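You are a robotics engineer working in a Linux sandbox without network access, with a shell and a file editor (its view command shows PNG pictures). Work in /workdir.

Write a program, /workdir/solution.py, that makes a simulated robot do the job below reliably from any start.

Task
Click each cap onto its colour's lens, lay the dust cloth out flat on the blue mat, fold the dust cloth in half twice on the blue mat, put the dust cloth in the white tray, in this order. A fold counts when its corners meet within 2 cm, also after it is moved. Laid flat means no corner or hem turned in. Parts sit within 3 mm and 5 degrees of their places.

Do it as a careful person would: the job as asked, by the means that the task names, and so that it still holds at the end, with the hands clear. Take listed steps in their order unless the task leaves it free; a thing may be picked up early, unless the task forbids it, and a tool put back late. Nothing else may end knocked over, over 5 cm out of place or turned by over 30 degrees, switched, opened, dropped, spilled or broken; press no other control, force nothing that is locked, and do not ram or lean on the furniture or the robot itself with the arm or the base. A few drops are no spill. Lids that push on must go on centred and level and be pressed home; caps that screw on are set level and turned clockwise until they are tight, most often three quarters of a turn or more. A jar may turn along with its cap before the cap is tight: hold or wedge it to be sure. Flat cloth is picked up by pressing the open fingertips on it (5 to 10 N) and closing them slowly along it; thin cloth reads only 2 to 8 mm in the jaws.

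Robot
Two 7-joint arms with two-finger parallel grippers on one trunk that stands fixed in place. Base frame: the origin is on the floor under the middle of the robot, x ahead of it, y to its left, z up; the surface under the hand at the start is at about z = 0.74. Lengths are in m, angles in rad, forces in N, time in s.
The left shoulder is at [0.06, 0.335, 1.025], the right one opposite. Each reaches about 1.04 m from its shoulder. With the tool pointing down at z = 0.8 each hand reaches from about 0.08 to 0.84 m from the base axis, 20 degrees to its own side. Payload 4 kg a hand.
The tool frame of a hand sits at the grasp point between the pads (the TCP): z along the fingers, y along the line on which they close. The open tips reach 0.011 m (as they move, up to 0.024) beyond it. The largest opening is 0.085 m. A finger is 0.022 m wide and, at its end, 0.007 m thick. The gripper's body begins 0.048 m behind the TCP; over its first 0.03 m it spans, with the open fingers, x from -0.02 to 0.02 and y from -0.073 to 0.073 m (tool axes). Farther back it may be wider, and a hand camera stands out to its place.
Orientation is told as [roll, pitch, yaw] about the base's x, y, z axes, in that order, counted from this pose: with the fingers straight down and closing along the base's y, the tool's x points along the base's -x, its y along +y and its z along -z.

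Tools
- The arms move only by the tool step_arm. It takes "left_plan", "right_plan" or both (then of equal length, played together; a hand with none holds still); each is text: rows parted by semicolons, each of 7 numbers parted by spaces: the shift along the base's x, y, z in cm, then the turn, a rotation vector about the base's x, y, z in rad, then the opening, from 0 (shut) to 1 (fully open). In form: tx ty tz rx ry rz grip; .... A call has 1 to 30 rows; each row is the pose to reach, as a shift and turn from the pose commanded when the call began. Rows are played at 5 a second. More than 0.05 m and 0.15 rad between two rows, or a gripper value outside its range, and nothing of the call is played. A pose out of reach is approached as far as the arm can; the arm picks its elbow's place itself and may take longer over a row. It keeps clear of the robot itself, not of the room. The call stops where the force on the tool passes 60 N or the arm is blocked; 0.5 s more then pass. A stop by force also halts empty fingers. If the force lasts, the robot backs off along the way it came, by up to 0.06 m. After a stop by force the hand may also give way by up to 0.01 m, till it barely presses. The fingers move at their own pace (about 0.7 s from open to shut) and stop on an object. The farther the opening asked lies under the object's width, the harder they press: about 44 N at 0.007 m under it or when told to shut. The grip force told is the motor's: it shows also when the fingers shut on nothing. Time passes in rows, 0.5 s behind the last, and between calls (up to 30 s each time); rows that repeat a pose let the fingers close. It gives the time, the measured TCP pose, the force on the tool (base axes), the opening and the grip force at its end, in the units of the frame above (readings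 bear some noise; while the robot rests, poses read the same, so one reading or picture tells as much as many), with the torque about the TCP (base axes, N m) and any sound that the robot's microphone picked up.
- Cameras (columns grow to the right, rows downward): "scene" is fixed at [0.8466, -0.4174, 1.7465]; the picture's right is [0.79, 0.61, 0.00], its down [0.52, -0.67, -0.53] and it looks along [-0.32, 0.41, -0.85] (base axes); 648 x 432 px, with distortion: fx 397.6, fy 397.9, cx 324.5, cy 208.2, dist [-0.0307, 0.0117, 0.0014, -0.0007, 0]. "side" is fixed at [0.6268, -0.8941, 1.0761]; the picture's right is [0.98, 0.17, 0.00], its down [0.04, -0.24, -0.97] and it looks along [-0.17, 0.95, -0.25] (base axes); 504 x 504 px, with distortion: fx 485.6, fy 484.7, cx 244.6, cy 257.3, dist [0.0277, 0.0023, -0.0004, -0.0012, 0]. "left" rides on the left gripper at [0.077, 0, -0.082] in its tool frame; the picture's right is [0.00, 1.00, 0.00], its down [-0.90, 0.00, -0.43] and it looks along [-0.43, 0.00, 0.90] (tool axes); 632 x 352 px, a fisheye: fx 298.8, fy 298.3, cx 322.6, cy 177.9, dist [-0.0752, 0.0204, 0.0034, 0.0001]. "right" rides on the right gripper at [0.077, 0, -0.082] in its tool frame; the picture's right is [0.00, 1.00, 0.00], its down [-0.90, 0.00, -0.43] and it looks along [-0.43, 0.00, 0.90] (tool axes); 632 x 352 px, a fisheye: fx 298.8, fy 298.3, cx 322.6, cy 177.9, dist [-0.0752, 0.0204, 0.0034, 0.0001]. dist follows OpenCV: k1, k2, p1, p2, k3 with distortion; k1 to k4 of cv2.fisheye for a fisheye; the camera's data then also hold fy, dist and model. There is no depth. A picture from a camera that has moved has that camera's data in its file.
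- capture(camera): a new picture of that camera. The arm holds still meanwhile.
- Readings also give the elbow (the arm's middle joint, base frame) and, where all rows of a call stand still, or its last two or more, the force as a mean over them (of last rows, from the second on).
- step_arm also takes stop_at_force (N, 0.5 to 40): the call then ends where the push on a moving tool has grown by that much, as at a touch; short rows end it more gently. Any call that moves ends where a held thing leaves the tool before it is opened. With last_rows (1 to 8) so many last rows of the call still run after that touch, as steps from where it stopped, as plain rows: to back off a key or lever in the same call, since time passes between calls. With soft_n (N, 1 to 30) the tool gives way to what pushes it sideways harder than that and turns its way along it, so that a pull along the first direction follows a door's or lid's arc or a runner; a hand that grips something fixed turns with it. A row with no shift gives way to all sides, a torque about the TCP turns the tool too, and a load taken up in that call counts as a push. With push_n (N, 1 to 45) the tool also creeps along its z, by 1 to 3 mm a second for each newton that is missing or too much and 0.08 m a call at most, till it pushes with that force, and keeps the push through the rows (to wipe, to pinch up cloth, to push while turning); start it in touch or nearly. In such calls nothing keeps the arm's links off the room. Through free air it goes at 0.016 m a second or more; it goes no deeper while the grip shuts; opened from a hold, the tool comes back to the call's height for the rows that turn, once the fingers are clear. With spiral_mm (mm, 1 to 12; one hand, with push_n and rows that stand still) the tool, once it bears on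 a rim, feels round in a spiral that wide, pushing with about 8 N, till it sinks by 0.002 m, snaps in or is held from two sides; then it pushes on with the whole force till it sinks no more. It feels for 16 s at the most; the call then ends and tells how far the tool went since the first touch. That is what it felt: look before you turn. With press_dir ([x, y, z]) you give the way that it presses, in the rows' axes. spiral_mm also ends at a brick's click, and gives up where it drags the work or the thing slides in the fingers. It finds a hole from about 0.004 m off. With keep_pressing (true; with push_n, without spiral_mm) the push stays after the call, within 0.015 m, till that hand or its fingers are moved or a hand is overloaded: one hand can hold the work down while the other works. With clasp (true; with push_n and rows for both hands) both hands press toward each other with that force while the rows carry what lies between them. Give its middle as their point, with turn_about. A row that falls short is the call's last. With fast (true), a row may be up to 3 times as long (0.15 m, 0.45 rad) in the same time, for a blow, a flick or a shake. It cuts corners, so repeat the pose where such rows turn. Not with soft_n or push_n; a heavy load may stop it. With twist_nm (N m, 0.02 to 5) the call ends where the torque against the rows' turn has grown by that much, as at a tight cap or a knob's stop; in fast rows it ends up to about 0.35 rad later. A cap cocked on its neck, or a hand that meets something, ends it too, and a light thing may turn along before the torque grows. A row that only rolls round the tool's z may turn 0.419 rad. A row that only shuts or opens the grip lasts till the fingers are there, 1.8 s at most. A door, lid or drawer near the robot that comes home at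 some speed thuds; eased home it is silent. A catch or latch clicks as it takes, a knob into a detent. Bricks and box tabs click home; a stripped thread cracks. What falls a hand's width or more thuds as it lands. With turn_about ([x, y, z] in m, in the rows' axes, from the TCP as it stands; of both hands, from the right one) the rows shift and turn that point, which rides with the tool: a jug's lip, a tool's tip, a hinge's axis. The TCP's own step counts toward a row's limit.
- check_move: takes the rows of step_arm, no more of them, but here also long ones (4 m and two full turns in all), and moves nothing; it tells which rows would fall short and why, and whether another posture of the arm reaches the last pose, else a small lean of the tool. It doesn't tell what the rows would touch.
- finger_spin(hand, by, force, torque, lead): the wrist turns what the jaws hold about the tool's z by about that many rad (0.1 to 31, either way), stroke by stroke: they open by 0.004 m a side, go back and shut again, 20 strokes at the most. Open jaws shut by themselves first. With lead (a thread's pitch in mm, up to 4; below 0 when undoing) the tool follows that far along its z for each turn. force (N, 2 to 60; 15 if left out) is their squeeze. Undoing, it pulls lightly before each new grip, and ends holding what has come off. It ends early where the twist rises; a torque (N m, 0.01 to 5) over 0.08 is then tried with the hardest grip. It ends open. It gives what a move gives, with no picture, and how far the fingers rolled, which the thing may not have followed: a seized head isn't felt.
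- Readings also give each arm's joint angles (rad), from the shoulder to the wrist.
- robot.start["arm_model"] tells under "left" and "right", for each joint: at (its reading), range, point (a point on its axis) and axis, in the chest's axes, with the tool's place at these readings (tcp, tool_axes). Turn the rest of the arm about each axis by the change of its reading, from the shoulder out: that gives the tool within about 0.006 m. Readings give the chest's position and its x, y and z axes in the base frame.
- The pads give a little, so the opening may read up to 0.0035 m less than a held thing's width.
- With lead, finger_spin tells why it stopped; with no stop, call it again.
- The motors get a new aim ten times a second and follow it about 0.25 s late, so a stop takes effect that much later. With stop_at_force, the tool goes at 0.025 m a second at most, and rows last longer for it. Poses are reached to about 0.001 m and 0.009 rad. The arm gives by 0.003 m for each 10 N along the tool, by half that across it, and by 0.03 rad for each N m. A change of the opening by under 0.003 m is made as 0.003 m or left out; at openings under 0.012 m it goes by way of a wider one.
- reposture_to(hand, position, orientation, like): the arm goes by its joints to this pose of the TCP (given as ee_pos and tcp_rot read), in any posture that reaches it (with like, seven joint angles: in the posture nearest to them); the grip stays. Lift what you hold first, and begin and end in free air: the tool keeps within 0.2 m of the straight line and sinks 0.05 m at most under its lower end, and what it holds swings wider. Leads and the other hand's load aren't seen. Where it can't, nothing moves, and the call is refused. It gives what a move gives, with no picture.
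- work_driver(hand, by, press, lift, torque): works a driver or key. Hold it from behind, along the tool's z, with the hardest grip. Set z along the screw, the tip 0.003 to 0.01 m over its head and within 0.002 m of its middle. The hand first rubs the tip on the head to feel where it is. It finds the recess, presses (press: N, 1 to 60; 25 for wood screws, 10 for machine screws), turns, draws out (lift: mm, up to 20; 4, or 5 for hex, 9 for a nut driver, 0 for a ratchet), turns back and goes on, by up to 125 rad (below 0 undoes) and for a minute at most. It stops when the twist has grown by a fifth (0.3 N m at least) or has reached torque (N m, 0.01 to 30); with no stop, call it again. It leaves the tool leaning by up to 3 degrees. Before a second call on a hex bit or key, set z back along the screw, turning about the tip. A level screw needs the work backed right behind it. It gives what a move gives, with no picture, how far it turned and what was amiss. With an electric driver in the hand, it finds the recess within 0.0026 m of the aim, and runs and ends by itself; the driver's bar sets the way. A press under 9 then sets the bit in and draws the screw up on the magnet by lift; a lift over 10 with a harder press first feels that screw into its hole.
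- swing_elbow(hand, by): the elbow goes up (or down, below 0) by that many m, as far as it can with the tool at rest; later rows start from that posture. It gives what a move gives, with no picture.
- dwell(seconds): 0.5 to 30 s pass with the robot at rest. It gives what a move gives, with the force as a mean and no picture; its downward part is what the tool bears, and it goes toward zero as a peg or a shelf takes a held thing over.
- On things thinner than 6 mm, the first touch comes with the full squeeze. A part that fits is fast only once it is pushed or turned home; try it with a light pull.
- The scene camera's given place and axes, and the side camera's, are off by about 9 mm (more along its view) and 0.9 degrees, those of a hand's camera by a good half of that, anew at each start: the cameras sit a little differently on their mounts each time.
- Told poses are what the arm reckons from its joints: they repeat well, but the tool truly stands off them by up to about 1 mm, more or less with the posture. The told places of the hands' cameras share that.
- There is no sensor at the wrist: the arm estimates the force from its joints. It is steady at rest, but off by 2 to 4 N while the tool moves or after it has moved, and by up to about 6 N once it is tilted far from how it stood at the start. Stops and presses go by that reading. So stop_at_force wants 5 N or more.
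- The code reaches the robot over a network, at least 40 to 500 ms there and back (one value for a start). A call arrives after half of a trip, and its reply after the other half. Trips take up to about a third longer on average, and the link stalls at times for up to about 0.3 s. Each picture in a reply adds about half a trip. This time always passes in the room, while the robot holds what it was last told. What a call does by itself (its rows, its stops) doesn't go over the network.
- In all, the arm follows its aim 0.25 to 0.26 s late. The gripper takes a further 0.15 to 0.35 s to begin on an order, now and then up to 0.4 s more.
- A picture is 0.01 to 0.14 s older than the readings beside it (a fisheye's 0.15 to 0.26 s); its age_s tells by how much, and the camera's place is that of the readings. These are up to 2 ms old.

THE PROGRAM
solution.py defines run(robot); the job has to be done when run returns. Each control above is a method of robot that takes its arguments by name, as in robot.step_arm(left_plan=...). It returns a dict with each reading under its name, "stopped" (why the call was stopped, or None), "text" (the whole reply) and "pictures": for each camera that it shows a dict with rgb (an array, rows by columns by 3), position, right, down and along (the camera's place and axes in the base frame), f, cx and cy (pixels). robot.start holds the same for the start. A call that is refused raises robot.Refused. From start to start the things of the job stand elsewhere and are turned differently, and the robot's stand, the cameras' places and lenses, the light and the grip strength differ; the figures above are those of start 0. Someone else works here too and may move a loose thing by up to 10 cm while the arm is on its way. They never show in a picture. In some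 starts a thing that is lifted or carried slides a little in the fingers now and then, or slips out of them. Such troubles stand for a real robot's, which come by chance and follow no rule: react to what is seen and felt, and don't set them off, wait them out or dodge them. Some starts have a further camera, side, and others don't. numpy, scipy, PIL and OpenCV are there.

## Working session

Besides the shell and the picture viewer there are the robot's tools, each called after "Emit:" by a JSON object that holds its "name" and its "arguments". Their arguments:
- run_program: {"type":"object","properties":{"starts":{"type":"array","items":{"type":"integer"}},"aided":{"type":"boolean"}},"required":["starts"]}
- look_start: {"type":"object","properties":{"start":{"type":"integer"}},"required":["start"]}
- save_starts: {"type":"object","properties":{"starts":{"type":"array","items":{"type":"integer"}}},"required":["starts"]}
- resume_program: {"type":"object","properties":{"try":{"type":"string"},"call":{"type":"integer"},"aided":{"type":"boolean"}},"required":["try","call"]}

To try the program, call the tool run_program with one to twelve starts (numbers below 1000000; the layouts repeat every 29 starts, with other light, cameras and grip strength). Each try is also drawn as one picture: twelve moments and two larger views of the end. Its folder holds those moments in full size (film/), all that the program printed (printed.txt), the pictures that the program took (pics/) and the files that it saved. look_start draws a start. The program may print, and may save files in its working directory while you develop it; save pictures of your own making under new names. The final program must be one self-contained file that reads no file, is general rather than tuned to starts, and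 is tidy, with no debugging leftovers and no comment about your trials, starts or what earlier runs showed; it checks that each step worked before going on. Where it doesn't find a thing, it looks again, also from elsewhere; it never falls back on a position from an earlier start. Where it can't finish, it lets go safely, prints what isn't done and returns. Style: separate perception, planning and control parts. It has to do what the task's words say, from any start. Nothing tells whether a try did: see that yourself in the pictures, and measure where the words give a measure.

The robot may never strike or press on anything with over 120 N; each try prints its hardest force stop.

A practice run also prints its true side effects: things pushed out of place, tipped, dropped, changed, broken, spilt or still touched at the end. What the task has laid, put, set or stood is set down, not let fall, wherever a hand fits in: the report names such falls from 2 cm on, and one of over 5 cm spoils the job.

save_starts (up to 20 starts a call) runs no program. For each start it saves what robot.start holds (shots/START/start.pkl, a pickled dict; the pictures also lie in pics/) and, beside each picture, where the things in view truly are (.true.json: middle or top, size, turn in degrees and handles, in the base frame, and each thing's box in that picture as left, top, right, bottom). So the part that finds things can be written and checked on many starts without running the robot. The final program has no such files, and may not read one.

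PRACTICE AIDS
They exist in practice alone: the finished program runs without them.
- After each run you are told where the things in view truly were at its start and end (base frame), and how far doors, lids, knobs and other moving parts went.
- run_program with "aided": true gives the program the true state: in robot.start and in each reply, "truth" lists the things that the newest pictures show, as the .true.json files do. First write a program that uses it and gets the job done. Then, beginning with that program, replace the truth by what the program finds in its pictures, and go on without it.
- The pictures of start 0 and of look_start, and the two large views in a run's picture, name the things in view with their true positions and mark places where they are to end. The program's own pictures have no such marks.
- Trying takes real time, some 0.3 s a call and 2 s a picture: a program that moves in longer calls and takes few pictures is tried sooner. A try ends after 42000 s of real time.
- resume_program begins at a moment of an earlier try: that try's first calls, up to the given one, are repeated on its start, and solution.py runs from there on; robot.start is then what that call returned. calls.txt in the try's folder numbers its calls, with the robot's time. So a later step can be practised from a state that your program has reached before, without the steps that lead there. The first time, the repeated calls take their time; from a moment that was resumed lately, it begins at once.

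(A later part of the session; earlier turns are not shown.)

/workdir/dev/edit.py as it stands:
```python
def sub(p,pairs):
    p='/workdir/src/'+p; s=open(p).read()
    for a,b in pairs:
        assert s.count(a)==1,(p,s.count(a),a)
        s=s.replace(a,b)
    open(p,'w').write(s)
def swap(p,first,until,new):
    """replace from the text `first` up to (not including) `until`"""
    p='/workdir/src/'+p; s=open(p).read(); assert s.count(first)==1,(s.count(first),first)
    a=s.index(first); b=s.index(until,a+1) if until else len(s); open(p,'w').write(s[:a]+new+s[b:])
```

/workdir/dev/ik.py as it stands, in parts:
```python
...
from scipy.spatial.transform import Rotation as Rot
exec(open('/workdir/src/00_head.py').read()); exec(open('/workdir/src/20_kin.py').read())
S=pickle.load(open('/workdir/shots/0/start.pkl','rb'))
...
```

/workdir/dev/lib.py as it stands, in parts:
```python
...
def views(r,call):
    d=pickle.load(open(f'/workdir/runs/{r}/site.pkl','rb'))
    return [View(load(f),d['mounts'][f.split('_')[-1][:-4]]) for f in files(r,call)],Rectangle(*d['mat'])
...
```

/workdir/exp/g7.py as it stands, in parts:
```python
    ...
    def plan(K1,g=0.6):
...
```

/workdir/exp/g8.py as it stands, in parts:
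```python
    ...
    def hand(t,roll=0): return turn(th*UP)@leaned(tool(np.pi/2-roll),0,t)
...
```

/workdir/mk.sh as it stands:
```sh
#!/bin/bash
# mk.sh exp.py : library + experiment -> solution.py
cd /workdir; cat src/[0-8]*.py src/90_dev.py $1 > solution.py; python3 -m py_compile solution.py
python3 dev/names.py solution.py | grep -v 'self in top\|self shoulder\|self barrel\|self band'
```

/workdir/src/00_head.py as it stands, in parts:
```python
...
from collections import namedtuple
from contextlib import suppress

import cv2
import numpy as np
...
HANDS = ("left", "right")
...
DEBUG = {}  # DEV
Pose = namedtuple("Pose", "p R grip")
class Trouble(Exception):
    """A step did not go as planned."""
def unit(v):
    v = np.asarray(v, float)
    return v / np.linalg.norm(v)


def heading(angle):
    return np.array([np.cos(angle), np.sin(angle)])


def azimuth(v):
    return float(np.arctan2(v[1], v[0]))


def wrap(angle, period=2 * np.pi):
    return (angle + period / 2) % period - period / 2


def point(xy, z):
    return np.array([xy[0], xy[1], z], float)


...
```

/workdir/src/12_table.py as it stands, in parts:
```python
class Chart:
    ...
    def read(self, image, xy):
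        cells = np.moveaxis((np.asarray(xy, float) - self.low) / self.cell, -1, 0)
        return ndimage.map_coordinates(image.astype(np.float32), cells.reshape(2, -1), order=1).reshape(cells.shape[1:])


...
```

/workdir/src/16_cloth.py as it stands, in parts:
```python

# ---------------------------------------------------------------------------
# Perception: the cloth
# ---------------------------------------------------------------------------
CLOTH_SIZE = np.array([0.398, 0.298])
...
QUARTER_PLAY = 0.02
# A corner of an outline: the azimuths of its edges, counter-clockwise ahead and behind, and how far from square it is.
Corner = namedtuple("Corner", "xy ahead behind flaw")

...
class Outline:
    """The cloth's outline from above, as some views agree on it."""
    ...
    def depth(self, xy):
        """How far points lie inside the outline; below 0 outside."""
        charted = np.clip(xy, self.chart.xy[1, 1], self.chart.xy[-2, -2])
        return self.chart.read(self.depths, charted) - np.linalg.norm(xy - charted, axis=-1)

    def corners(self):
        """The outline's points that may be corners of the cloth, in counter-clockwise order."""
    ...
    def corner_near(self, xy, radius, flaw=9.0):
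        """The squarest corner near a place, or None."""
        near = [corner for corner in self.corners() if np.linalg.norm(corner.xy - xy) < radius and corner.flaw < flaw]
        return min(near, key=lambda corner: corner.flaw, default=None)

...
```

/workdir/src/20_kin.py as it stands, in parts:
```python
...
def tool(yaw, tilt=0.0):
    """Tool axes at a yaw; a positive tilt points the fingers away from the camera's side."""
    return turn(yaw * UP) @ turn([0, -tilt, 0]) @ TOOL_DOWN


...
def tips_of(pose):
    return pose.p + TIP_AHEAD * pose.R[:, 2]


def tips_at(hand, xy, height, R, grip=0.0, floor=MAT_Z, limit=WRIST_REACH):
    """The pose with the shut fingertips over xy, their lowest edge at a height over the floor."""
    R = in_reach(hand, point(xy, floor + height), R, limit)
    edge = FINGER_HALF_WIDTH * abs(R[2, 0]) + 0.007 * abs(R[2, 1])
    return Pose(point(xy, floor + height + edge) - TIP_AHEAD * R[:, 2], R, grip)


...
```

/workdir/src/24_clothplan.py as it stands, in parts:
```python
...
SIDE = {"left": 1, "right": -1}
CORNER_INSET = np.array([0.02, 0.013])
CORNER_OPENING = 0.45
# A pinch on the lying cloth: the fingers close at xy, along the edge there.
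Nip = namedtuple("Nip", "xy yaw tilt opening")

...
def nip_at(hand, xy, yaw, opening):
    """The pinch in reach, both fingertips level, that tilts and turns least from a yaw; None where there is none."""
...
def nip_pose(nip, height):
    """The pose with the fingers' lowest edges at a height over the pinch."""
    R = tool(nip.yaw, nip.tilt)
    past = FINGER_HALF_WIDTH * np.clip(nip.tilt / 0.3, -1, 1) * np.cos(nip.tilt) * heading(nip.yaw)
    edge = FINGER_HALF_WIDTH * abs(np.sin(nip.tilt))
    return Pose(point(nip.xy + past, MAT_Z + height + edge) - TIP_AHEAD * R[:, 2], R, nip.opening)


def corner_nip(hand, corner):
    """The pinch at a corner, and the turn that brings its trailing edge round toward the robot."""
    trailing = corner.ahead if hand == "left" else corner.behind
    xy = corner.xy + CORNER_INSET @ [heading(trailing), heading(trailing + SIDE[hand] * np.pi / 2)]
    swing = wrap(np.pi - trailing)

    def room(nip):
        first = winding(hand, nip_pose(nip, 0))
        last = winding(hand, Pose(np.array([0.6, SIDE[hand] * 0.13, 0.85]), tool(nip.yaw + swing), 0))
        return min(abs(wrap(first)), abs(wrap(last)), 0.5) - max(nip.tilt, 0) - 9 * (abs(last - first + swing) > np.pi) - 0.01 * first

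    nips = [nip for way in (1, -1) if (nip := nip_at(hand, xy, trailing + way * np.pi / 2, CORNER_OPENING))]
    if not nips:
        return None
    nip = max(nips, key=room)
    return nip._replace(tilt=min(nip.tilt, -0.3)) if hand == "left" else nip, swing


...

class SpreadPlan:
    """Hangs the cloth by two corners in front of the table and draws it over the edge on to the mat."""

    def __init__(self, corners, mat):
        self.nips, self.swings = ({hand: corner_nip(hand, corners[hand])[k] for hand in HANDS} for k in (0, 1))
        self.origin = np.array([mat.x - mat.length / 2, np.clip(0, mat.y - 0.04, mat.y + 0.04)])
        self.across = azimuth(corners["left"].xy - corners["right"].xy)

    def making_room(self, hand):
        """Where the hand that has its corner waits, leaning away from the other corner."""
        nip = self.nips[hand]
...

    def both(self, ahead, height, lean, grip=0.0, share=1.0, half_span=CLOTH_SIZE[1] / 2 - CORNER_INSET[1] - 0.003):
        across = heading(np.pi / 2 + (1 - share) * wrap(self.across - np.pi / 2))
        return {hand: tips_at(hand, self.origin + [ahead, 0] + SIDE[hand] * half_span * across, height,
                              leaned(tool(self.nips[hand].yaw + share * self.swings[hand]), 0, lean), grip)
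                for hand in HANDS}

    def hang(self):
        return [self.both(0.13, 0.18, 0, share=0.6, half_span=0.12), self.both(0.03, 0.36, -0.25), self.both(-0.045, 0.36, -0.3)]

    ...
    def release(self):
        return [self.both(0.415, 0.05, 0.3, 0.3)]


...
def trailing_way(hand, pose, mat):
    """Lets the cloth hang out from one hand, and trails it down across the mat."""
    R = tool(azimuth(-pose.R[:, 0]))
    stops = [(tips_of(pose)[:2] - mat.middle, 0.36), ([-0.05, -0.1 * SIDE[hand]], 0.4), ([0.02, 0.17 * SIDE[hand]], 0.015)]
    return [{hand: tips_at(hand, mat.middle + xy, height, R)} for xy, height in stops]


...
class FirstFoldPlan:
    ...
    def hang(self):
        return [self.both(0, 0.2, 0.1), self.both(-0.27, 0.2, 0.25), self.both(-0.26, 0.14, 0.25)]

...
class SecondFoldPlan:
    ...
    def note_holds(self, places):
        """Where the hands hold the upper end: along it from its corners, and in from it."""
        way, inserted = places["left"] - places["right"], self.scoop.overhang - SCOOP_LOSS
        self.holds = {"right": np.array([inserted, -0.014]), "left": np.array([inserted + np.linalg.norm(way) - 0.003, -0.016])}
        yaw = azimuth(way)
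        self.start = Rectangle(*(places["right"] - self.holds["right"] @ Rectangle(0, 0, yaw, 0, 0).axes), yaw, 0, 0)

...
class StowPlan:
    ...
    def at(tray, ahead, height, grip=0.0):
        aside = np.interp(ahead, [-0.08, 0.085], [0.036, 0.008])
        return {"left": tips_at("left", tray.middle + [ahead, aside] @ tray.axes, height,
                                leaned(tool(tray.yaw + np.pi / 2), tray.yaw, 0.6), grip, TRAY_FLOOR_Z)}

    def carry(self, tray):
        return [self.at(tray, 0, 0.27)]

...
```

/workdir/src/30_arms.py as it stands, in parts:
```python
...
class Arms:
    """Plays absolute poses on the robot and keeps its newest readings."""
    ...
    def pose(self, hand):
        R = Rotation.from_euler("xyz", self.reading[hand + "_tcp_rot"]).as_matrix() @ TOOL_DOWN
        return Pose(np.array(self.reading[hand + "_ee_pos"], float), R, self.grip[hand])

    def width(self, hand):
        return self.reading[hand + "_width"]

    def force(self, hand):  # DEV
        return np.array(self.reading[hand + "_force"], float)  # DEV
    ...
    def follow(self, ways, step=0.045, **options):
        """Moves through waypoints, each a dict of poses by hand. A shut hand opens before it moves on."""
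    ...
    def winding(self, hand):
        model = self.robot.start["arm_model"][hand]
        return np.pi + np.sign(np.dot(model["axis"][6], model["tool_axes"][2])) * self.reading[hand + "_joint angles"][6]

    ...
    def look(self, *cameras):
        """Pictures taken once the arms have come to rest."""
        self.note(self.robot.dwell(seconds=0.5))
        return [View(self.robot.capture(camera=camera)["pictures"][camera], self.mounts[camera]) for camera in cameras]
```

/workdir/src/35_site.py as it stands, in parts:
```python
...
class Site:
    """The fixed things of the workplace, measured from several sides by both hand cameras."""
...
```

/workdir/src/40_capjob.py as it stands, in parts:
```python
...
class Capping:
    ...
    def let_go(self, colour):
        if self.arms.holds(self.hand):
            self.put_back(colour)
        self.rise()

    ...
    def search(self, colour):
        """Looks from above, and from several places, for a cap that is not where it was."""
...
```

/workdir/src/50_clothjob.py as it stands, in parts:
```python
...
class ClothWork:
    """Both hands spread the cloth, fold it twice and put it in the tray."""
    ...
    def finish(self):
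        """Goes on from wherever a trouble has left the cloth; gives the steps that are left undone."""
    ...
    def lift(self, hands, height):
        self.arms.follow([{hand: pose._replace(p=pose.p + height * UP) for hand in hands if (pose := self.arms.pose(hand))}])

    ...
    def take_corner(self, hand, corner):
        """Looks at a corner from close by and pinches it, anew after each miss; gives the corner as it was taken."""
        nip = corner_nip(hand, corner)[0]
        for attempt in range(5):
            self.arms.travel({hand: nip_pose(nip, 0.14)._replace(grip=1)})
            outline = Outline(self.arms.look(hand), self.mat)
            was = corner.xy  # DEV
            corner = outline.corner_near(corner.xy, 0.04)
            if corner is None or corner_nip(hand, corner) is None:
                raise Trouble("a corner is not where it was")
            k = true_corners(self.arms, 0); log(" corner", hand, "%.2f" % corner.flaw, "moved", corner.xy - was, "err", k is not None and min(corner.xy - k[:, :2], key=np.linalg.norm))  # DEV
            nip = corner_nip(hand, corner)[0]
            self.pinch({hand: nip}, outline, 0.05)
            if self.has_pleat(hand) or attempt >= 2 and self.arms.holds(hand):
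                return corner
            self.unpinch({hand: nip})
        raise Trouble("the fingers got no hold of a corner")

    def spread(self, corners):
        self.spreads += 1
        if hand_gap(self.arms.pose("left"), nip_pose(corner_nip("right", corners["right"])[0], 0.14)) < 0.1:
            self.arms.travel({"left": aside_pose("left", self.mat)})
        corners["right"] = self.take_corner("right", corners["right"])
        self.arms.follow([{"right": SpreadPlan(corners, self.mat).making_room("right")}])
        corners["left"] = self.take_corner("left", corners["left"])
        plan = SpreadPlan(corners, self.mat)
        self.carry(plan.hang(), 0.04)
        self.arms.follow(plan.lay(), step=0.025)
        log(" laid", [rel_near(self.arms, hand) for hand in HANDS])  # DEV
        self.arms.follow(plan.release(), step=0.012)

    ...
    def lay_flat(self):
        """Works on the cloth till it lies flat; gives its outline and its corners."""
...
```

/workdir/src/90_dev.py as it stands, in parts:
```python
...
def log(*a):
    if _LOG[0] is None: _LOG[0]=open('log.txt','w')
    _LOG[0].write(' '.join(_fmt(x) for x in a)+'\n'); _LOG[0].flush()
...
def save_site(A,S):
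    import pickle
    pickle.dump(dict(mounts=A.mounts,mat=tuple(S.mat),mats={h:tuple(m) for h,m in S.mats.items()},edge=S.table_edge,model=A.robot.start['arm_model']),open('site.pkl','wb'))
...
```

View /workdir/v/a.png

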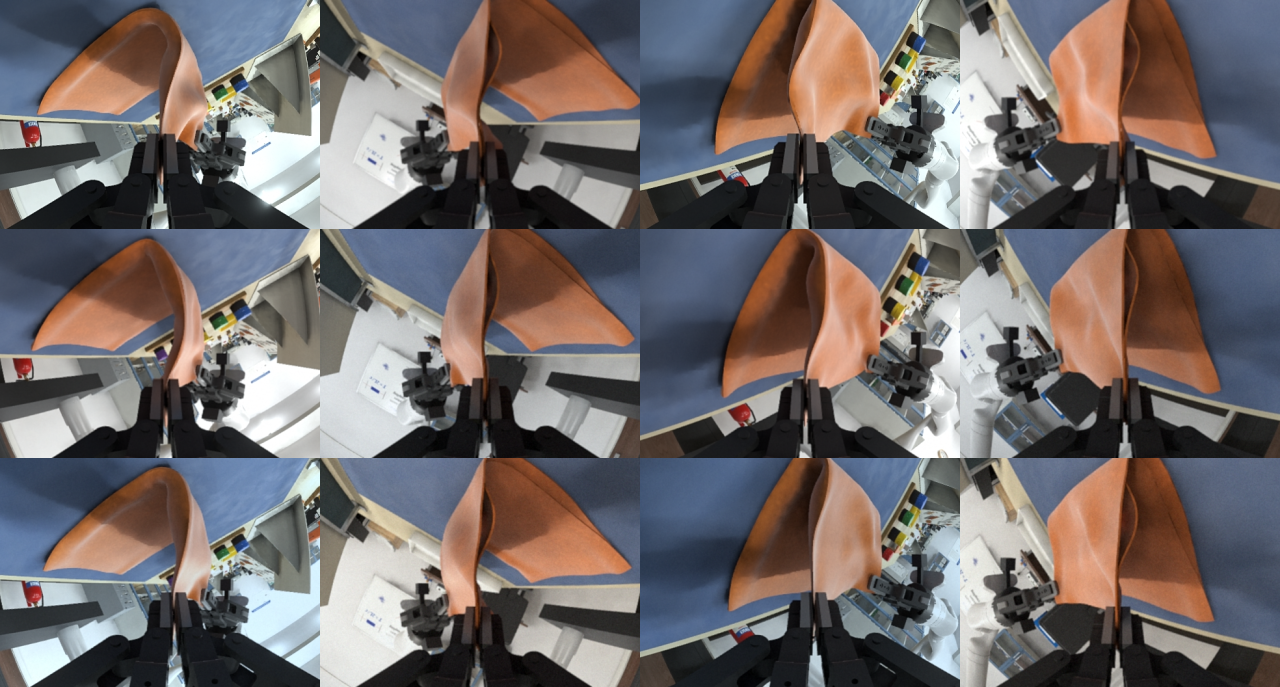

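```bash
cd /workdir/dev && python3 - <<'E'
from edit import *
sub('16_cloth.py',[
('''# A corner of an outline: the azimuths of its edges, counter-clockwise ahead and behind, and how far from square it is.
Corner = namedtuple("Corner", "xy ahead behind flaw")''',
'''# A corner of an outline: the azimuths of its edges, counter-clockwise ahead and behind, how far from square it is,
# and whether it is to end face up (1) or face down (-1).
Corner = namedtuple("Corner", "xy ahead behind flaw face", defaults=[1])''')])
swap('24_clothplan.py','def corner_nip(hand, corner):','''# ---------------------------------------------------------------------------
# Planning: ways''','''def corner_edges(hand, corner):
    """The azimuths of the edge that trails from a held corner, and of the one that leads to the other hand."""
    return (corner.ahead, corner.behind)[::SIDE[hand] * corner.face]


def corner_nip(hand, corner):
    """The pinch at a corner, and the turn that brings its trailing edge in line with the way on to the mat."""
    trailing = corner_edges(hand, corner)[0]
    xy = corner.xy + CORNER_INSET @ [heading(trailing), heading(trailing + SIDE[hand] * corner.face * np.pi / 2)]
    swing = wrap((np.pi if corner.face > 0 else 0) - trailing)

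    def room(nip):
        first = winding(hand, nip_pose(nip, 0))
        last = winding(hand, Pose(np.array([0.6, SIDE[hand] * 0.13, 0.85]), tool(nip.yaw + swing), 0))
        return min(abs(wrap(first)), abs(wrap(last)), 0.5) - max(nip.tilt, 0) - 9 * (abs(last - first + swing) > np.pi) - 0.01 * first

    nips = [nip for way in (1, -1) if (nip := nip_at(hand, xy, trailing + way * np.pi / 2, CORNER_OPENING))]
    if not nips:
        return None
    nip = max(nips, key=room)
    return nip._replace(tilt=min(nip.tilt, -0.3)) if hand == "left" else nip, swing


def short_edge(corners):
    """The two corners, by hand, that most likely end one short edge of the cloth and can be held uncrossed, or None.

    Near ones are preferred, as an edge that has trailed over the table's edge lies clean.
    """
    pairs = []
    for left, right, face in product(corners, corners, (1, -1)):
        pair = {"left": left._replace(face=face), "right": right._replace(face=face)}
        span, across = np.linalg.norm(left.xy - right.xy), azimuth(left.xy - right.xy)
        twist = sum(abs(wrap(corner_edges(hand, pair[hand])[1] - across - np.pi * (hand == "left"))) for hand in HANDS)
        crossed = max(0, abs(wrap(across - np.pi / 2)) - 1.6)
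        stunted = max(0, 0.25 - span) * max(0, 0.6 - twist)
        doubt = left.flaw + right.flaw + twist + 5 * crossed + 40 * stunted + 0.3 * (face < 0) + left.xy[0] + right.xy[0]
        if 0.11 < span < CLOTH_SIZE[1] + 0.015 and doubt < MOST_DOUBT and all(corner_nip(hand, pair[hand]) for hand in HANDS):
            pairs.append((doubt, len(pairs), pair))
    DEBUG["pairs"] = ["%.2f%s" % (p[0], "f" * (p[2]["left"].face < 0)) for p in sorted(pairs)]  # DEV
    return min(pairs)[2] if pairs else None


''')
sub('24_clothplan.py',[
('''CORNER_OPENING = 0.45
''','''CORNER_OPENING = 0.45
MOST_DOUBT = 4.5
'''),
('''        self.across = azimuth(corners["left"].xy - corners["right"].xy)

''','''        self.across = azimuth(corners["left"].xy - corners["right"].xy)
        self.half_span = CLOTH_SIZE[1] / 2 - CORNER_INSET[1] - SPAN_SLACK

'''),
('''class SpreadPlan:''','''SPAN_SLACK = 0.003


class SpreadPlan:'''),
('''    def both(self, ahead, height, lean, grip=0.0, share=1.0, half_span=CLOTH_SIZE[1] / 2 - CORNER_INSET[1] - 0.003):
        across = heading(np.pi / 2 + (1 - share) * wrap(self.across - np.pi / 2))
        return {hand: tips_at(hand, self.origin + [ahead, 0] + SIDE[hand] * half_span * across, height,
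''','''    def stretch(self, poses):
        """The hands drawn apart as they are, till a whole edge would be straight between them."""
        way = point(tips_of(poses["left"]) - tips_of(poses["right"]), 0)
        more = (self.half_span + SPAN_SLACK) * unit(way) - way / 2
        return [{hand: pose._replace(p=pose.p + SIDE[hand] * more) for hand, pose in poses.items()}]

    def note_span(self, poses):
        self.half_span = np.linalg.norm((tips_of(poses["left"]) - tips_of(poses["right"]))[:2]) / 2 - SPAN_SLACK

    def both(self, ahead, height, lean, grip=0.0, share=1.0, slack=0.0):
        across = heading(np.pi / 2 + (1 - share) * wrap(self.across - np.pi / 2))
        return {hand: tips_at(hand, self.origin + [ahead, 0] + SIDE[hand] * (self.half_span - slack) * across, height,
'''),
('''share=0.6, half_span=0.12), self.both(0.03, 0.36, -0.25), self.both(-0.045, 0.36, -0.3)]''',
 '''share=0.6, slack=0.005), self.both(0.03, 0.37, -0.25), self.both(-0.06, 0.38, -0.3)]'''),
('''        return [self.both(0.415, 0.05, 0.3, 0.3)]
''','''        """Leaves forward, so that a hem which stands up between the fingers falls outward."""
        return [self.both(0.44, 0.018, 0.3, 0.3), self.both(0.445, 0.05, 0.3, 0.3)]
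'''),
('''    stops = [(tips_of(pose)[:2] - mat.middle, 0.36), ([-0.05, -0.1 * SIDE[hand]], 0.4), ([0.02, 0.17 * SIDE[hand]], 0.015)]
''','''    stops = [(0.7 * (tips_of(pose)[:2] - mat.middle), 0.4), ([-0.15, -0.13 * SIDE[hand]], 0.46), ([0.13, 0.2 * SIDE[hand]], 0.015)]
'''),
('np.array([inserted, -0.014]), "left": np.array([inserted + np.linalg.norm(way) - 0.003, -0.016])','np.array([inserted, -0.007]), "left": np.array([inserted + np.linalg.norm(way) - 0.003, -0.013])')])
sub('00_head.py',[('from contextlib import suppress\n','from contextlib import suppress\nfrom itertools import product\n')])
sub('30_arms.py',[('''    def width(self, hand):''','''    def poses(self):
        return {hand: self.pose(hand) for hand in HANDS}

    def width(self, hand):''')])
sub('50_clothjob.py',[
('''            outline = Outline(self.arms.look(hand), self.mat)
            was = corner.xy  # DEV
            corner = outline.corner_near(corner.xy, 0.04)
            if corner is None or corner_nip(hand, corner) is None:
                raise Trouble("a corner is not where it was")
''','''            outline = Outline(self.arms.look(hand), self.mat)
            was = corner.xy  # DEV
            seen = outline.corner_near(corner.xy, 0.04)
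            if seen and corner_nip(hand, seen._replace(face=corner.face)):
                corner = seen._replace(face=corner.face)
            elif abs(outline.depth(nip.xy) - 0.015) > 0.013:
                raise Trouble("a corner is not where it was")
'''),
('''        self.carry(plan.hang(), 0.04)
''','''        self.lift(HANDS, 0.05)
        self.arms.follow(plan.stretch(self.arms.poses()), stop_at_force=8)
        plan.note_span(self.arms.poses())
        log(" span", plan.half_span, [self.arms.force(hand) / 1000 for hand in HANDS])  # DEV
        self.carry(plan.hang(), 0.04)
''')])
E
cat > t7.py <<'E'
"""pair choice on the first overview of earlier runs"""
from lib import *
import re
for d in sorted(glob.glob('/workdir/runs/*_start*')):
    r=d.split('/')[-1]
    if int(r[:3])<86: continue
    try: t=open(d+'/log.txt').read(); m=re.search(r'CLOTH overview t(\d+) \[(\d+) (-?[\d.]+) \d+\] \[(\d+) (-?[\d.]+) \d+\].* open 0.[34]',t); v,mat=views(r,at(r,float(m[1])))
    except Exception as e: continue
    if len(v)<2: continue
    p=short_edge(Outline(v,mat).corners()); k=np.array(m.groups()[1:],float).reshape(2,2)/1000
    print(r,DEBUG['pairs'][:3],p and [round(1000*np.linalg.norm(p[h].xy-k[i])) for i,h in enumerate(('right','left'))],p and [round(wrap(corner_nip(h,p[h])[0].yaw+corner_nip(h,p[h])[1]),1) for h in HANDS])
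E
python3 t7.py 2>&1 | tail -40
```

```text
086_start0 ['2.36', '3.75f'] [3, 3] [-1.6, -1.6]
086_start11 ['2.54', '3.97f', '4.18'] [1, 2] [-1.6, -1.6]
086_start13 ['2.33', '3.58f'] [2, 1] [-1.6, -1.6]
086_start17 ['2.24', '3.93f'] [1, 2] [-1.6, -1.6]
086_start21 ['2.58', '4.25f', '4.42f'] [2, 1] [-1.6, -1.6]
086_start4 ['2.41', '3.36f'] [2, 2] [-1.6, -1.6]
086_start6 ['2.40', '3.84', '4.14f'] [4, 2] [-1.6, -1.6]
086_start8 ['2.58', '4.33f'] [1, 2] [-1.6, -1.6]
089_start1 ['2.61', '3.94f'] [2, 5] [-1.6, -1.6]
089_start14 ['2.34', '3.95f'] [2, 2] [-1.9, -1.6]
089_start19 ['2.76', '3.83f'] [4, 0] [-1.6, -1.6]
089_start7 ['2.59', '3.89f'] [2, 2] [-1.7, -1.6]
091_start10 ['2.40'] [1, 1] [-1.6, -1.6]
091_start12 ['2.64', '4.10f'] [1, 3] [-1.6, -1.6]
091_start15 ['2.59', '3.96f'] [4, 4] [-1.6, -1.6]
091_start16 ['2.35', '4.08f'] [0, 2] [-1.6, -1.6]
091_start18 ['2.42', '3.35f'] [4, 2] [-1.6, -1.6]
091_start2 ['2.32', '3.59', '4.01f'] [3, 3] [-1.6, -1.6]
091_start3 ['2.48', '4.00f'] [1, 1] [-1.6, -1.6]
091_start5 ['2.38', '4.02f', '4.32f'] [1, 2] [-1.6, -1.6]
091_start9 ['2.38', '3.94', '4.14f'] [1, 2] [-1.6, -1.6]
122_start10 ['2.47'] [3, 0] [-1.6, -1.6]
122_start18 ['2.33', '3.24f'] [4, 3] [-1.6, -1.6]
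122_start20 ['2.34', '3.94f'] [2, 1] [-1.6, -1.6]
122_start23 ['2.52', '4.08f'] [2, 2] [-1.6, -1.6]
122_start26 ['2.28', '3.88f'] [0, 1] [-1.6, -1.6]
122_start3 ['2.59', '3.91f'] [2, 1] [-1.6, -1.6]
159_start10 ['2.43'] [3, 1] [-1.6, -1.6]
159_start20 ['2.30', '3.66', '3.92f'] [0, 1] [-1.6, -1.6]
159_start23 ['2.57', '3.95f'] [2, 1] [-1.6, -1.6]
159_start26 ['2.44', '4.01f'] [1, 1] [-1.6, -1.6]
159_start3 ['2.51', '3.69f'] [2, 1] [-1.6, -1.6]
159_start5 ['2.45', '3.76', '4.12f'] [1, 2] [-1.6, -1.6]
```

```bash
cd /workdir && cat > exp/a4.py <<'E'
CLOTH_TRIES=3
def run(robot):
    try:
        A=Arms(robot); S=Site(A); save_site(A,S); W=ClothWork(A,S)
        try:
            outline,_=W.lay_flat(); pair=short_edge(outline.corners()); log('FLIP',DEBUG['pairs'][:3]); W.spread(pair)
        except Trouble as t: log('TROUBLE',t); W.let_go()
        log('DONE',W.finish(),A.reading['time_s'])
    except Exception as e:
        import traceback; log('CRASH',traceback.format_exc()[-600:])
E
./mk.sh exp/a4.py
```

```text
(no output)
```

Emit:
{"name": "run_program", "arguments": {"starts": [1,7,14,21,24,27], "aided": true}}

```text
start 1: the program ran to its end; ended at 386 s after 181 calls; force stops 0; side effects: none; picture: runs/160_start1/film.png
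truly, at the start (base frame, m): purple lens cap middle [0.628, -0.434, 0.746], turned 169.0 degrees; red lens cap middle [0.605, -0.488, 0.746], turned 172.0 degrees; yellow lens cap middle [0.453, -0.407, 0.746], turned 108.0 degrees; green lens cap middle [0.717, -0.48, 0.746], turned 87.0 degrees; blue lens cap middle [0.522, -0.451, 0.746], turned 7.0 degrees; dust cloth middle [0.711, -0.026, 0.751], its own corners [[0.548, -0.199, 0.743], [0.708, -0.161, 0.743], [0.881, 0.137, 0.761], [0.736, 0.1, 0.743]], 39% lying open; blue mat top [0.675, -0.06, 0.742], turned -90.0 degrees; white tray top [0.643, 0.329, 0.744], turned -85.0 degrees; chamber cover middle [0.58, -0.62, 0.757], turned -90.0 degrees
truly, at the end (base frame, m): purple lens cap middle [0.628, -0.434, 0.746], turned 169.0 degrees; red lens cap middle [0.605, -0.488, 0.746], turned 172.0 degrees; yellow lens cap middle [0.453, -0.407, 0.746], turned 108.0 degrees; green lens cap middle [0.717, -0.48, 0.746], turned 87.0 degrees; blue lens cap middle [0.522, -0.451, 0.746], turned 7.0 degrees; dust cloth middle [0.642, 0.323, 0.756], its own corners [[0.666, 0.384, 0.747], [0.528, 0.357, 0.762], [0.522, 0.368, 0.745], [0.534, 0.36, 0.748]], 26% lying open; blue mat top [0.675, -0.06, 0.742], turned -90.0 degrees; white tray top [0.643, 0.329, 0.744], turned -85.0 degrees; chamber cover middle [0.58, -0.62, 0.757], turned -90.0 degrees; white tray middle [0.643, 0.329, 0.755], turned -85.0 degrees; scrap tray middle [0.72, -0.62, 0.751], turned -90.0 degrees

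start 7: the program ran to its end; ended at 479 s after 270 calls; force stops 1, the hardest at 60 N; side effects: none; picture: runs/160_start7/film.png
truly, at the start (base frame, m): purple lens cap middle [0.68, -0.535, 0.746], turned -69.0 degrees; red lens cap middle [0.608, -0.531, 0.746], turned 180.0 degrees; yellow lens cap middle [0.454, -0.494, 0.746], turned 151.0 degrees; green lens cap middle [0.766, -0.503, 0.746], turned -88.0 degrees; blue lens cap middle [0.524, -0.535, 0.746], turned -81.0 degrees; dust cloth middle [0.64, -0.094, 0.751], its own corners [[0.561, -0.318, 0.743], [0.692, -0.219, 0.743], [0.725, 0.125, 0.762], [0.61, 0.031, 0.743]], 39% lying open; blue mat top [0.675, -0.11, 0.742], turned -90.0 degrees; white tray top [0.675, 0.291, 0.744], turned -87.0 degrees; chamber cover middle [0.58, -0.67, 0.757], turned -90.0 degrees; scrap tray middle [0.72, -0.67, 0.751], turned -90.0 degrees
truly, at the end (base frame, m): purple lens cap middle [0.68, -0.535, 0.746], turned -69.0 degrees; red lens cap middle [0.608, -0.531, 0.746], turned 180.0 degrees; yellow lens cap middle [0.454, -0.494, 0.746], turned 151.0 degrees; green lens cap middle [0.766, -0.503, 0.746], turned -88.0 degrees; blue lens cap middle [0.524, -0.535, 0.746], turned -81.0 degrees; dust cloth middle [0.689, -0.051, 0.754], its own corners [[0.746, -0.071, 0.747], [0.814, 0.113, 0.743], [0.658, -0.044, 0.743], [0.618, -0.216, 0.755]], 46% lying open; blue mat top [0.675, -0.11, 0.742], turned -90.0 degrees; white tray top [0.712, 0.293, 0.744], turned -90.0 degrees; chamber cover middle [0.58, -0.67, 0.757], turned -90.0 degrees; white tray middle [0.712, 0.293, 0.755], turned -90.0 degrees; scrap tray middle [0.72, -0.67, 0.751], turned -90.0 degrees
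cloth: the fingers closed on nothing
cloth: an arm could not go on
cloth: the fingers closed on nothing

start 14: the program ran to its end; ended at 825 s after 442 calls; force stops 1, the hardest at 88 N; side effects: none; picture: runs/160_start14/film.png
truly, at the start (base frame, m): purple lens cap middle [0.658, -0.553, 0.746], turned -27.0 degrees; red lens cap middle [0.624, -0.489, 0.746], turned -94.0 degrees; yellow lens cap middle [0.485, -0.549, 0.746], turned 66.0 degrees; green lens cap middle [0.723, -0.531, 0.746], turned 39.0 degrees; blue lens cap middle [0.567, -0.509, 0.746], turned -86.0 degrees; dust cloth middle [0.622, -0.125, 0.751], its own corners [[0.536, -0.346, 0.743], [0.671, -0.251, 0.743], [0.716, 0.092, 0.761], [0.597, 0.001, 0.743]], 39% lying open; blue mat top [0.675, -0.11, 0.742], turned -90.0 degrees; white tray top [0.654, 0.273, 0.744], turned -86.0 degrees; chamber cover middle [0.58, -0.67, 0.757], turned -90.0 degrees; scrap tray middle [0.72, -0.67, 0.751], turned -90.0 degrees
truly, at the end (base frame, m): purple lens cap middle [0.658, -0.553, 0.746], turned -27.0 degrees; red lens cap middle [0.624, -0.489, 0.746], turned -94.0 degrees; yellow lens cap middle [0.485, -0.549, 0.746], turned 66.0 degrees; green lens cap middle [0.723, -0.531, 0.746], turned 39.0 degrees; blue lens cap middle [0.567, -0.509, 0.746], turned -86.0 degrees; dust cloth middle [0.779, -0.072, 0.752], its own corners [[0.795, -0.168, 0.743], [0.869, 0.102, 0.757], [0.632, -0.136, 0.749], [0.865, -0.212, 0.75]], 40% lying open; blue mat top [0.675, -0.11, 0.742], turned -90.0 degrees; white tray top [0.654, 0.273, 0.744], turned -86.0 degrees; chamber cover middle [0.58, -0.67, 0.757], turned -90.0 degrees; white tray middle [0.654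, 0.273, 0.755], turned -86.0 degrees; scrap tray middle [0.72, -0.67, 0.751], turned -90.0 degrees
cloth: it does not lie flat
cloth: a corner is not where it was
cloth: an arm could not go on

start 21: the program ran to its end; ended at 294 s after 151 calls; force stops 0; side effects: none; picture: runs/160_start21/film.png
truly, at the start (base frame, m): purple lens cap middle [0.69, -0.371, 0.746], turned 178.0 degrees; red lens cap middle [0.614, -0.418, 0.746], turned 17.0 degrees; yellow lens cap middle [0.455, -0.388, 0.746], turned -31.0 degrees; green lens cap middle [0.677, -0.439, 0.746], turned -78.0 degrees; blue lens cap middle [0.513, -0.452, 0.746], turned -177.0 degrees; dust cloth middle [0.7, -0.01, 0.751], its own corners [[0.552, -0.195, 0.743], [0.706, -0.146, 0.743], [0.856, 0.166, 0.761], [0.714, 0.117, 0.743]], 39% lying open; blue mat top [0.675, -0.01, 0.742], turned -90.0 degrees; white tray top [0.629, 0.379, 0.744], turned -88.0 degrees; chamber cover middle [0.58, -0.57, 0.757], turned -90.0 degrees; scrap tray middle [0.72, -0.57, 0.751], turned -90.0 degrees
truly, at the end (base frame, m): purple lens cap middle [0.69, -0.371, 0.746], turned 178.0 degrees; red lens cap middle [0.614, -0.418, 0.746], turned 17.0 degrees; yellow lens cap middle [0.455, -0.388, 0.746], turned -31.0 degrees; green lens cap middle [0.677, -0.439, 0.746], turned -78.0 degrees; blue lens cap middle [0.513, -0.452, 0.746], turned -177.0 degrees; dust cloth middle [0.621, 0.38, 0.748], its own corners [[0.517, 0.442, 0.746], [0.517, 0.44, 0.748], [0.519, 0.433, 0.752], [0.525, 0.439, 0.745]], 27% lying open; blue mat top [0.675, -0.01, 0.742], turned -90.0 degrees; white tray top [0.629, 0.379, 0.744], turned -88.0 degrees; white tray middle [0.629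, 0.379, 0.755], turned -88.0 degrees; chamber cover middle [0.58, -0.57, 0.757], turned -90.0 degrees; scrap tray middle [0.72, -0.57, 0.751], turned -90.0 degrees

start 24: the program ran to its end; ended at 984 s after 478 calls; force stops 1, the hardest at 76 N; side effects: none; picture: runs/160_start24/film.png
truly, at the start (base frame, m): purple lens cap middle [0.737, -0.281, 0.746], turned 178.0 degrees; red lens cap middle [0.675, -0.32, 0.746], turned 43.0 degrees; yellow lens cap middle [0.489, -0.391, 0.746], turned 9.0 degrees; green lens cap middle [0.75, -0.342, 0.746], turned 60.0 degrees; blue lens cap middle [0.565, -0.327, 0.746], turned 80.0 degrees; dust cloth middle [0.715, 0.074, 0.751], its own corners [[0.553, -0.098, 0.743], [0.712, -0.061, 0.743], [0.885, 0.237, 0.761], [0.74, 0.2, 0.743]], 39% lying open; blue mat top [0.675, 0.09, 0.742], turned -90.0 degrees; white tray top [0.649, 0.489, 0.744], turned -89.0 degrees; chamber cover middle [0.58, -0.47, 0.757], turned -90.0 degrees; white tray middle [0.649, 0.489, 0.755], turned -89.0 degrees; scrap tray middle [0.72, -0.47, 0.751], turned -90.0 degrees
truly, at the end (base frame, m): purple lens cap middle [0.737, -0.281, 0.746], turned 178.0 degrees; red lens cap middle [0.675, -0.32, 0.746], turned 43.0 degrees; yellow lens cap middle [0.489, -0.391, 0.746], turned 9.0 degrees; green lens cap middle [0.75, -0.342, 0.746], turned 60.0 degrees; blue lens cap middle [0.565, -0.327, 0.746], turned 80.0 degrees; dust cloth middle [0.815, 0.039, 0.748], its own corners [[0.754, -0.142, 0.743], [0.759, -0.1, 0.743], [0.727, 0.126, 0.745], [0.933, 0.084, 0.764]], 47% lying open; blue mat top [0.675, 0.09, 0.742], turned -90.0 degrees; white tray top [0.649, 0.489, 0.744], turned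 -89.0 degrees; chamber cover middle [0.58, -0.47, 0.757], turned -90.0 degrees; white tray middle [0.649, 0.489, 0.755], turned -89.0 degrees; scrap tray middle [0.72, -0.47, 0.751], turned -90.0 degrees
cloth: it does not lie flat
cloth: a corner is not where it was
cloth: an arm could not go on

start 27: the program ran to its end; ended at 1047 s after 567 calls; force stops 0; side effects: pump chamber leaflet was pushed out of place; pc scrap was pushed out of place; cage scope leaflet was pushed out of place; picture: runs/160_start27/film.png
truly, at the start (base frame, m): purple lens cap middle [0.71, -0.295, 0.746], turned 78.0 degrees; red lens cap middle [0.644, -0.343, 0.746], turned -46.0 degrees; yellow lens cap middle [0.477, -0.295, 0.746], turned 17.0 degrees; green lens cap middle [0.766, -0.296, 0.746], turned -117.0 degrees; blue lens cap middle [0.505, -0.397, 0.746], turned -24.0 degrees; dust cloth middle [0.619, 0.116, 0.751], its own corners [[0.493, -0.085, 0.743], [0.639, -0.018, 0.743], [0.752, 0.31, 0.761], [0.619, 0.244, 0.743]], 39% lying open; blue mat top [0.675, 0.09, 0.742], turned -90.0 degrees; white tray top [0.662, 0.487, 0.744], turned -97.0 degrees; chamber cover middle [0.58, -0.47, 0.757], turned -90.0 degrees; white tray middle [0.662, 0.487, 0.755], turned -97.0 degrees
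truly, at the end (base frame, m): purple lens cap middle [0.699, -0.292, 0.746], turned 69.0 degrees; red lens cap middle [0.644, -0.343, 0.746], turned -46.0 degrees; yellow lens cap middle [0.477, -0.295, 0.746], turned 17.0 degrees; green lens cap middle [0.712, -0.324, 0.746], turned 173.0 degrees; blue lens cap middle [0.505, -0.397, 0.746], turned -24.0 degrees; dust cloth middle [0.731, 0.053, 0.749], its own corners [[0.857, -0.129, 0.743], [0.642, -0.097, 0.745], [0.588, 0.185, 0.745], [0.855, 0.185, 0.743]], 66% lying open; blue mat top [0.675, 0.09, 0.742], turned -90.0 degrees; white tray top [0.662, 0.487, 0.744], turned -97.0 degrees; chamber cover middle [0.575, -0.471, 0.757], turned -87.0 degrees; white tray middle [0.662, 0.487, 0.755], turned -97.0 degrees; scrap tray middle [0.67, -0.504, 0.751], turned -68.0 degrees; microscope leaflet middle [0.841, -0.547, 0.873], turned 112.0 degrees
cloth: it does not lie flat
cloth: it does not lie flat
cloth: a corner is not where it was
```

```bash
cd /workdir; for s in 1 7 14 21 24 27; do echo == $s; grep "overview\|flat?\|FLIP\|^spread\| span\| laid\|TROUBLE\|stopped in" runs/160_start$s/log.txt | grep -v "changed by as much" | cut -c1-150 | sed 's/CLOTH overview//' | head -17 | tail -n +3; done
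```

```text
== 1
spread (2.56 3.91f) ([705 -160] [546 -198])
 span 0.1313 ([-2.5 -0.2 1.2] [3.1 1.1 -0.9])
 laid ((l c1 w2.5 [0.1 6.0 10.9]) (r c0 w2.5 [-8.6 0.4 0.5]))
  t95 [887 -164 744] [887 125 743] [509 134 743] [508 -164 743]  open 0.99 top 0.759
flat? False (0.07 0.28 0.28 0.15 [382 290] -0.0115) area 0.988
  t111 [852 -164 743] [853 129 743] [459 137 743] [457 -164 743]  open 1.00 top 0.752
flat? True (0.01 0.17 0.34 0.11 [393 294] -0.0086) area 1.010
FLIP (1.34f 2.30 4.17)
 span 0.1332 ([-0.9 2.8 -1.0] [-0.9 0.8 -1.3])
 laid ((l c2 w2.9 [-4.4 0.0 3.5]) (r c3 w2.5 [-10.8 -0.8 0.4]))
  t174 [522 -172 749] [519 124 752] [879 127 756] [863 -163 745]  open 0.94 top 0.769
flat? False (0.18 0.19 0.41 0.29 [361 294] -0.0053) area 0.948
  t190 [457 -168 746] [457 132 749] [823 133 756] [801 -158 745]  open 0.96 top 0.769
flat? False (0.00 0.15 0.27 0.21 [363 294] -0.0055) area 0.957
  t209 [525 -189 747] [507 111 749] [898 136 757] [922 -159 752]  open 1.00 top 0.757
== 7
spread (2.52 3.84f) ([691 -220] [561 -318])
 span 0.1297 ([-4.0 -4.2 2.1] [2.6 2.7 0.9])
TROUBLE an arm could not go on
  t82 [694 -64 746] [818 105 743] [660 -155 743] [478 -146 743] 20:97 open 0.47 top 0.781
flat? False (- - - -) area 0.465
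  t112 [617 -155 757] [659 -14.0 750] 20:55 21:96 open 0.37 top 0.780
flat? False (- - - -) area 0.372
spread (2.86f 3.35f 3.83f) ([586 -152] [742 -342])
 span 0.1328 ([0.5 -0.5 0.9] [-1.9 0.2 2.9])
 laid ((l c2 w2.7 [-10.8 39 -12.3]) (r c3 w2.4 [-1.1 -0.3 -0.7]))
  t166 [555 -125 746] [713 91 743] [825 74 745] [854 -215 743]  open 0.74 top 0.776
flat? False (0.21 - - -) area 0.740
TROUBLE the fingers closed on nothing
  t193 [561 -109 747] [730 94 743] [842 79 745] [852 -214 743]  open 0.74 top 0.766
flat? False (0.14 - - -) area 0.734
== 14
spread (2.41 3.88f) ([669 -252] [535 -348])
 span 0.1305 ([-2.0 -2.0 2.8] [2.9 1.6 -1.0])
 laid ((l c1 w2.3 [8.4 0.8 4.5]) (r c0 w2.3 [-11.4 1.0 0.2]))
  t83 [895 -215 743] [896 75 743] [510 83 743] [507 -215 743]  open 0.99 top 0.752
flat? False (0.15 0.14 0.37 0.18 [385 292] -0.0091) area 0.987
  t98 [853 -211 743] [853 80 743] [457 84 743] [458 -215 743]  open 1.00 top 0.750
flat? True (0.08 0.16 0.34 0.12 [394 292] -0.0091) area 1.002
FLIP (1.42f 2.28 4.33)
 span 0.1323 ([-0.3 0.5 0.3] [-1.8 0.2 0.6])
 laid ((l c2 w2.1 [-4.6 -0.0 4.9]) (r c3 w2.3 [-11.7 0.3 0.4]))
  t151 [523 -209 750] [538 85 759] [873 67 745] [868 -217 746]  open 0.90 top 0.769
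flat? False (0.21 0.06 - 0.33) area 0.906
  t166 [459 -219 748] [453 81 753] [821 91 758] [797 -200 745]  open 0.95 top 0.768
flat? False (0.15 0.19 0.32 0.26 [363 294] -0.0040) area 0.950
  t182 [526 -235 749] [512 64 753] [884 89 755] [859 -207 745]  open 0.96 top 0.763
== 21
spread (2.68 4.19f 4.38f) ([704 -145] [551 -195])
 span 0.1293 ([-5.7 -1.5 -1.3] [4.1 3.7 -1.2])
 laid ((l c1 w2.5 [1.7 4.5 9.9]) (r c0 w2.5 [-10.9 0.7 0.3]))
  t81 [897 -141 743] [896 132 743] [509 150 743] [512 -148 743]  open 0.98 top 0.756
flat? False (0.26 0.36 0.35 0.01 [386 288] -0.0076) area 0.985
  t96 [850 -144 743] [858 140 743] [459 155 743] [458 -146 743]  open 1.00 top 0.752
flat? True (0.00 0.15 0.21 0.18 [392 292] -0.0115) area 1.003
FLIP (1.51f 2.11 4.24)
TROUBLE a corner is not where it was
  t142 [826 -164 743] [837 124 743] [438 132 743] [437 -158 744]  open 1.00 top 0.752
flat? False (0.24 0.24 0.07 0.32 [386 292] 0.0120) area 0.990
  t159 [894 -166 743] [893 133 743] [494 133 743] [496 -159 743]  open 1.00 top 0.753
flat? True (0.21 0.19 0.02 0.25 [395 292] -0.0075) area 1.010
  t235 [461 -106 744] [461 -108 747] 10:4 20:8 21:6 30:7 31:10 32:11 open 0.27 top 0.770
== 24
spread (2.52 3.80f) ([711 -62] [551 -99])
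 span 0.1303 ([-6.0 -5.1 1.6] [6.0 0.9 -0.9])
 laid ((l c1 w2.0 [12.4 0.8 -11.0]) (r c0 w2.4 [-11.3 -0.4 0.3]))
  t87 [895 -94 743] [893 194 745] [509 203 743] [508 -96 743]  open 1.00 top 0.754
flat? False (0.00 0.21 0.33 0.13 [384 290] -0.0064) area 0.984
  t103 [851 -92 743] [852 199 743] [456 203 743] [458 -96 743]  open 1.00 top 0.749
flat? True (0.16 0.30 0.39 0.30 [394 294] -0.0093) area 1.006
FLIP (1.73f 2.54)
 span 0.1328 ([-0.5 -3.0 -0.1] [1.6 0.9 0.8])
 laid ((l c2 w2.0 [4.8 0.1 9.4]) (r c3 w2.4 [-11.4 -1.0 0.9]))
  t179 [524 -83 750] [541 212 753] [852 194 752] [867 -98 745]  open 0.89 top 0.768
flat? False (0.19 0.20 - 0.25) area 0.899
spread (1.88f) ([538 213] [521 -84])
 span 0.1320 ([-0.5 -2.4 0.5] [1.5 3.0 0.9])
 laid ((l c1 w2.0 [-2.9 -0.1 7.5]) (r c0 w2.9 [-10.5 -1.0 0.4]))
== 27
spread (2.06 4.32f) ([640 -18.3] [492 -84])
 span 0.1328 ([-3.0 -2.9 -0.1] [2.6 1.0 0.3])
 laid ((l c1 w2.4 [7.5 -0.1 -2.7]) (r c0 w2.0 [-7.2 0.7 3.8]))
  t81 [894 -98 743] [917 189 741] [528 218 743] [511 -80 743]  open 0.99 top 0.755
flat? False (0.00 0.23 0.47 0.22 [383 291] 0.0121) area 0.980
  t97 [849 -84 743] [853 208 743] [456 211 743] [457 -89 743]  open 1.00 top 0.751
flat? True (0.11 0.19 0.36 0.36 [392 290] -0.0110) area 1.003
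FLIP (1.78f 2.41)
 span 0.1327 ([0.8 -0.9 -0.4] [0.9 -1.9 -1.3])
 laid ((l c2 w2.0 [0.1 -0.8 3.1]) (r c3 w2.4 [-9.6 -0.9 1.0]))
  t150 [530 -99 750] [532 197 753] [850 193 749] [872 -95 745]  open 0.89 top 0.767
flat? False (0.10 0.23 - 0.00) area 0.895
spread (1.48f 3.06 4.35) ([530 198] [528 -101])
 span 0.1329 ([-0.1 -3.3 0.2] [0.7 -1.5 -1.2])
 laid ((l c1 w2.0 [-0.1 -0.5 -9.8]) (r c0 w2.4 [-13.0 -15.3 2.7]))
```

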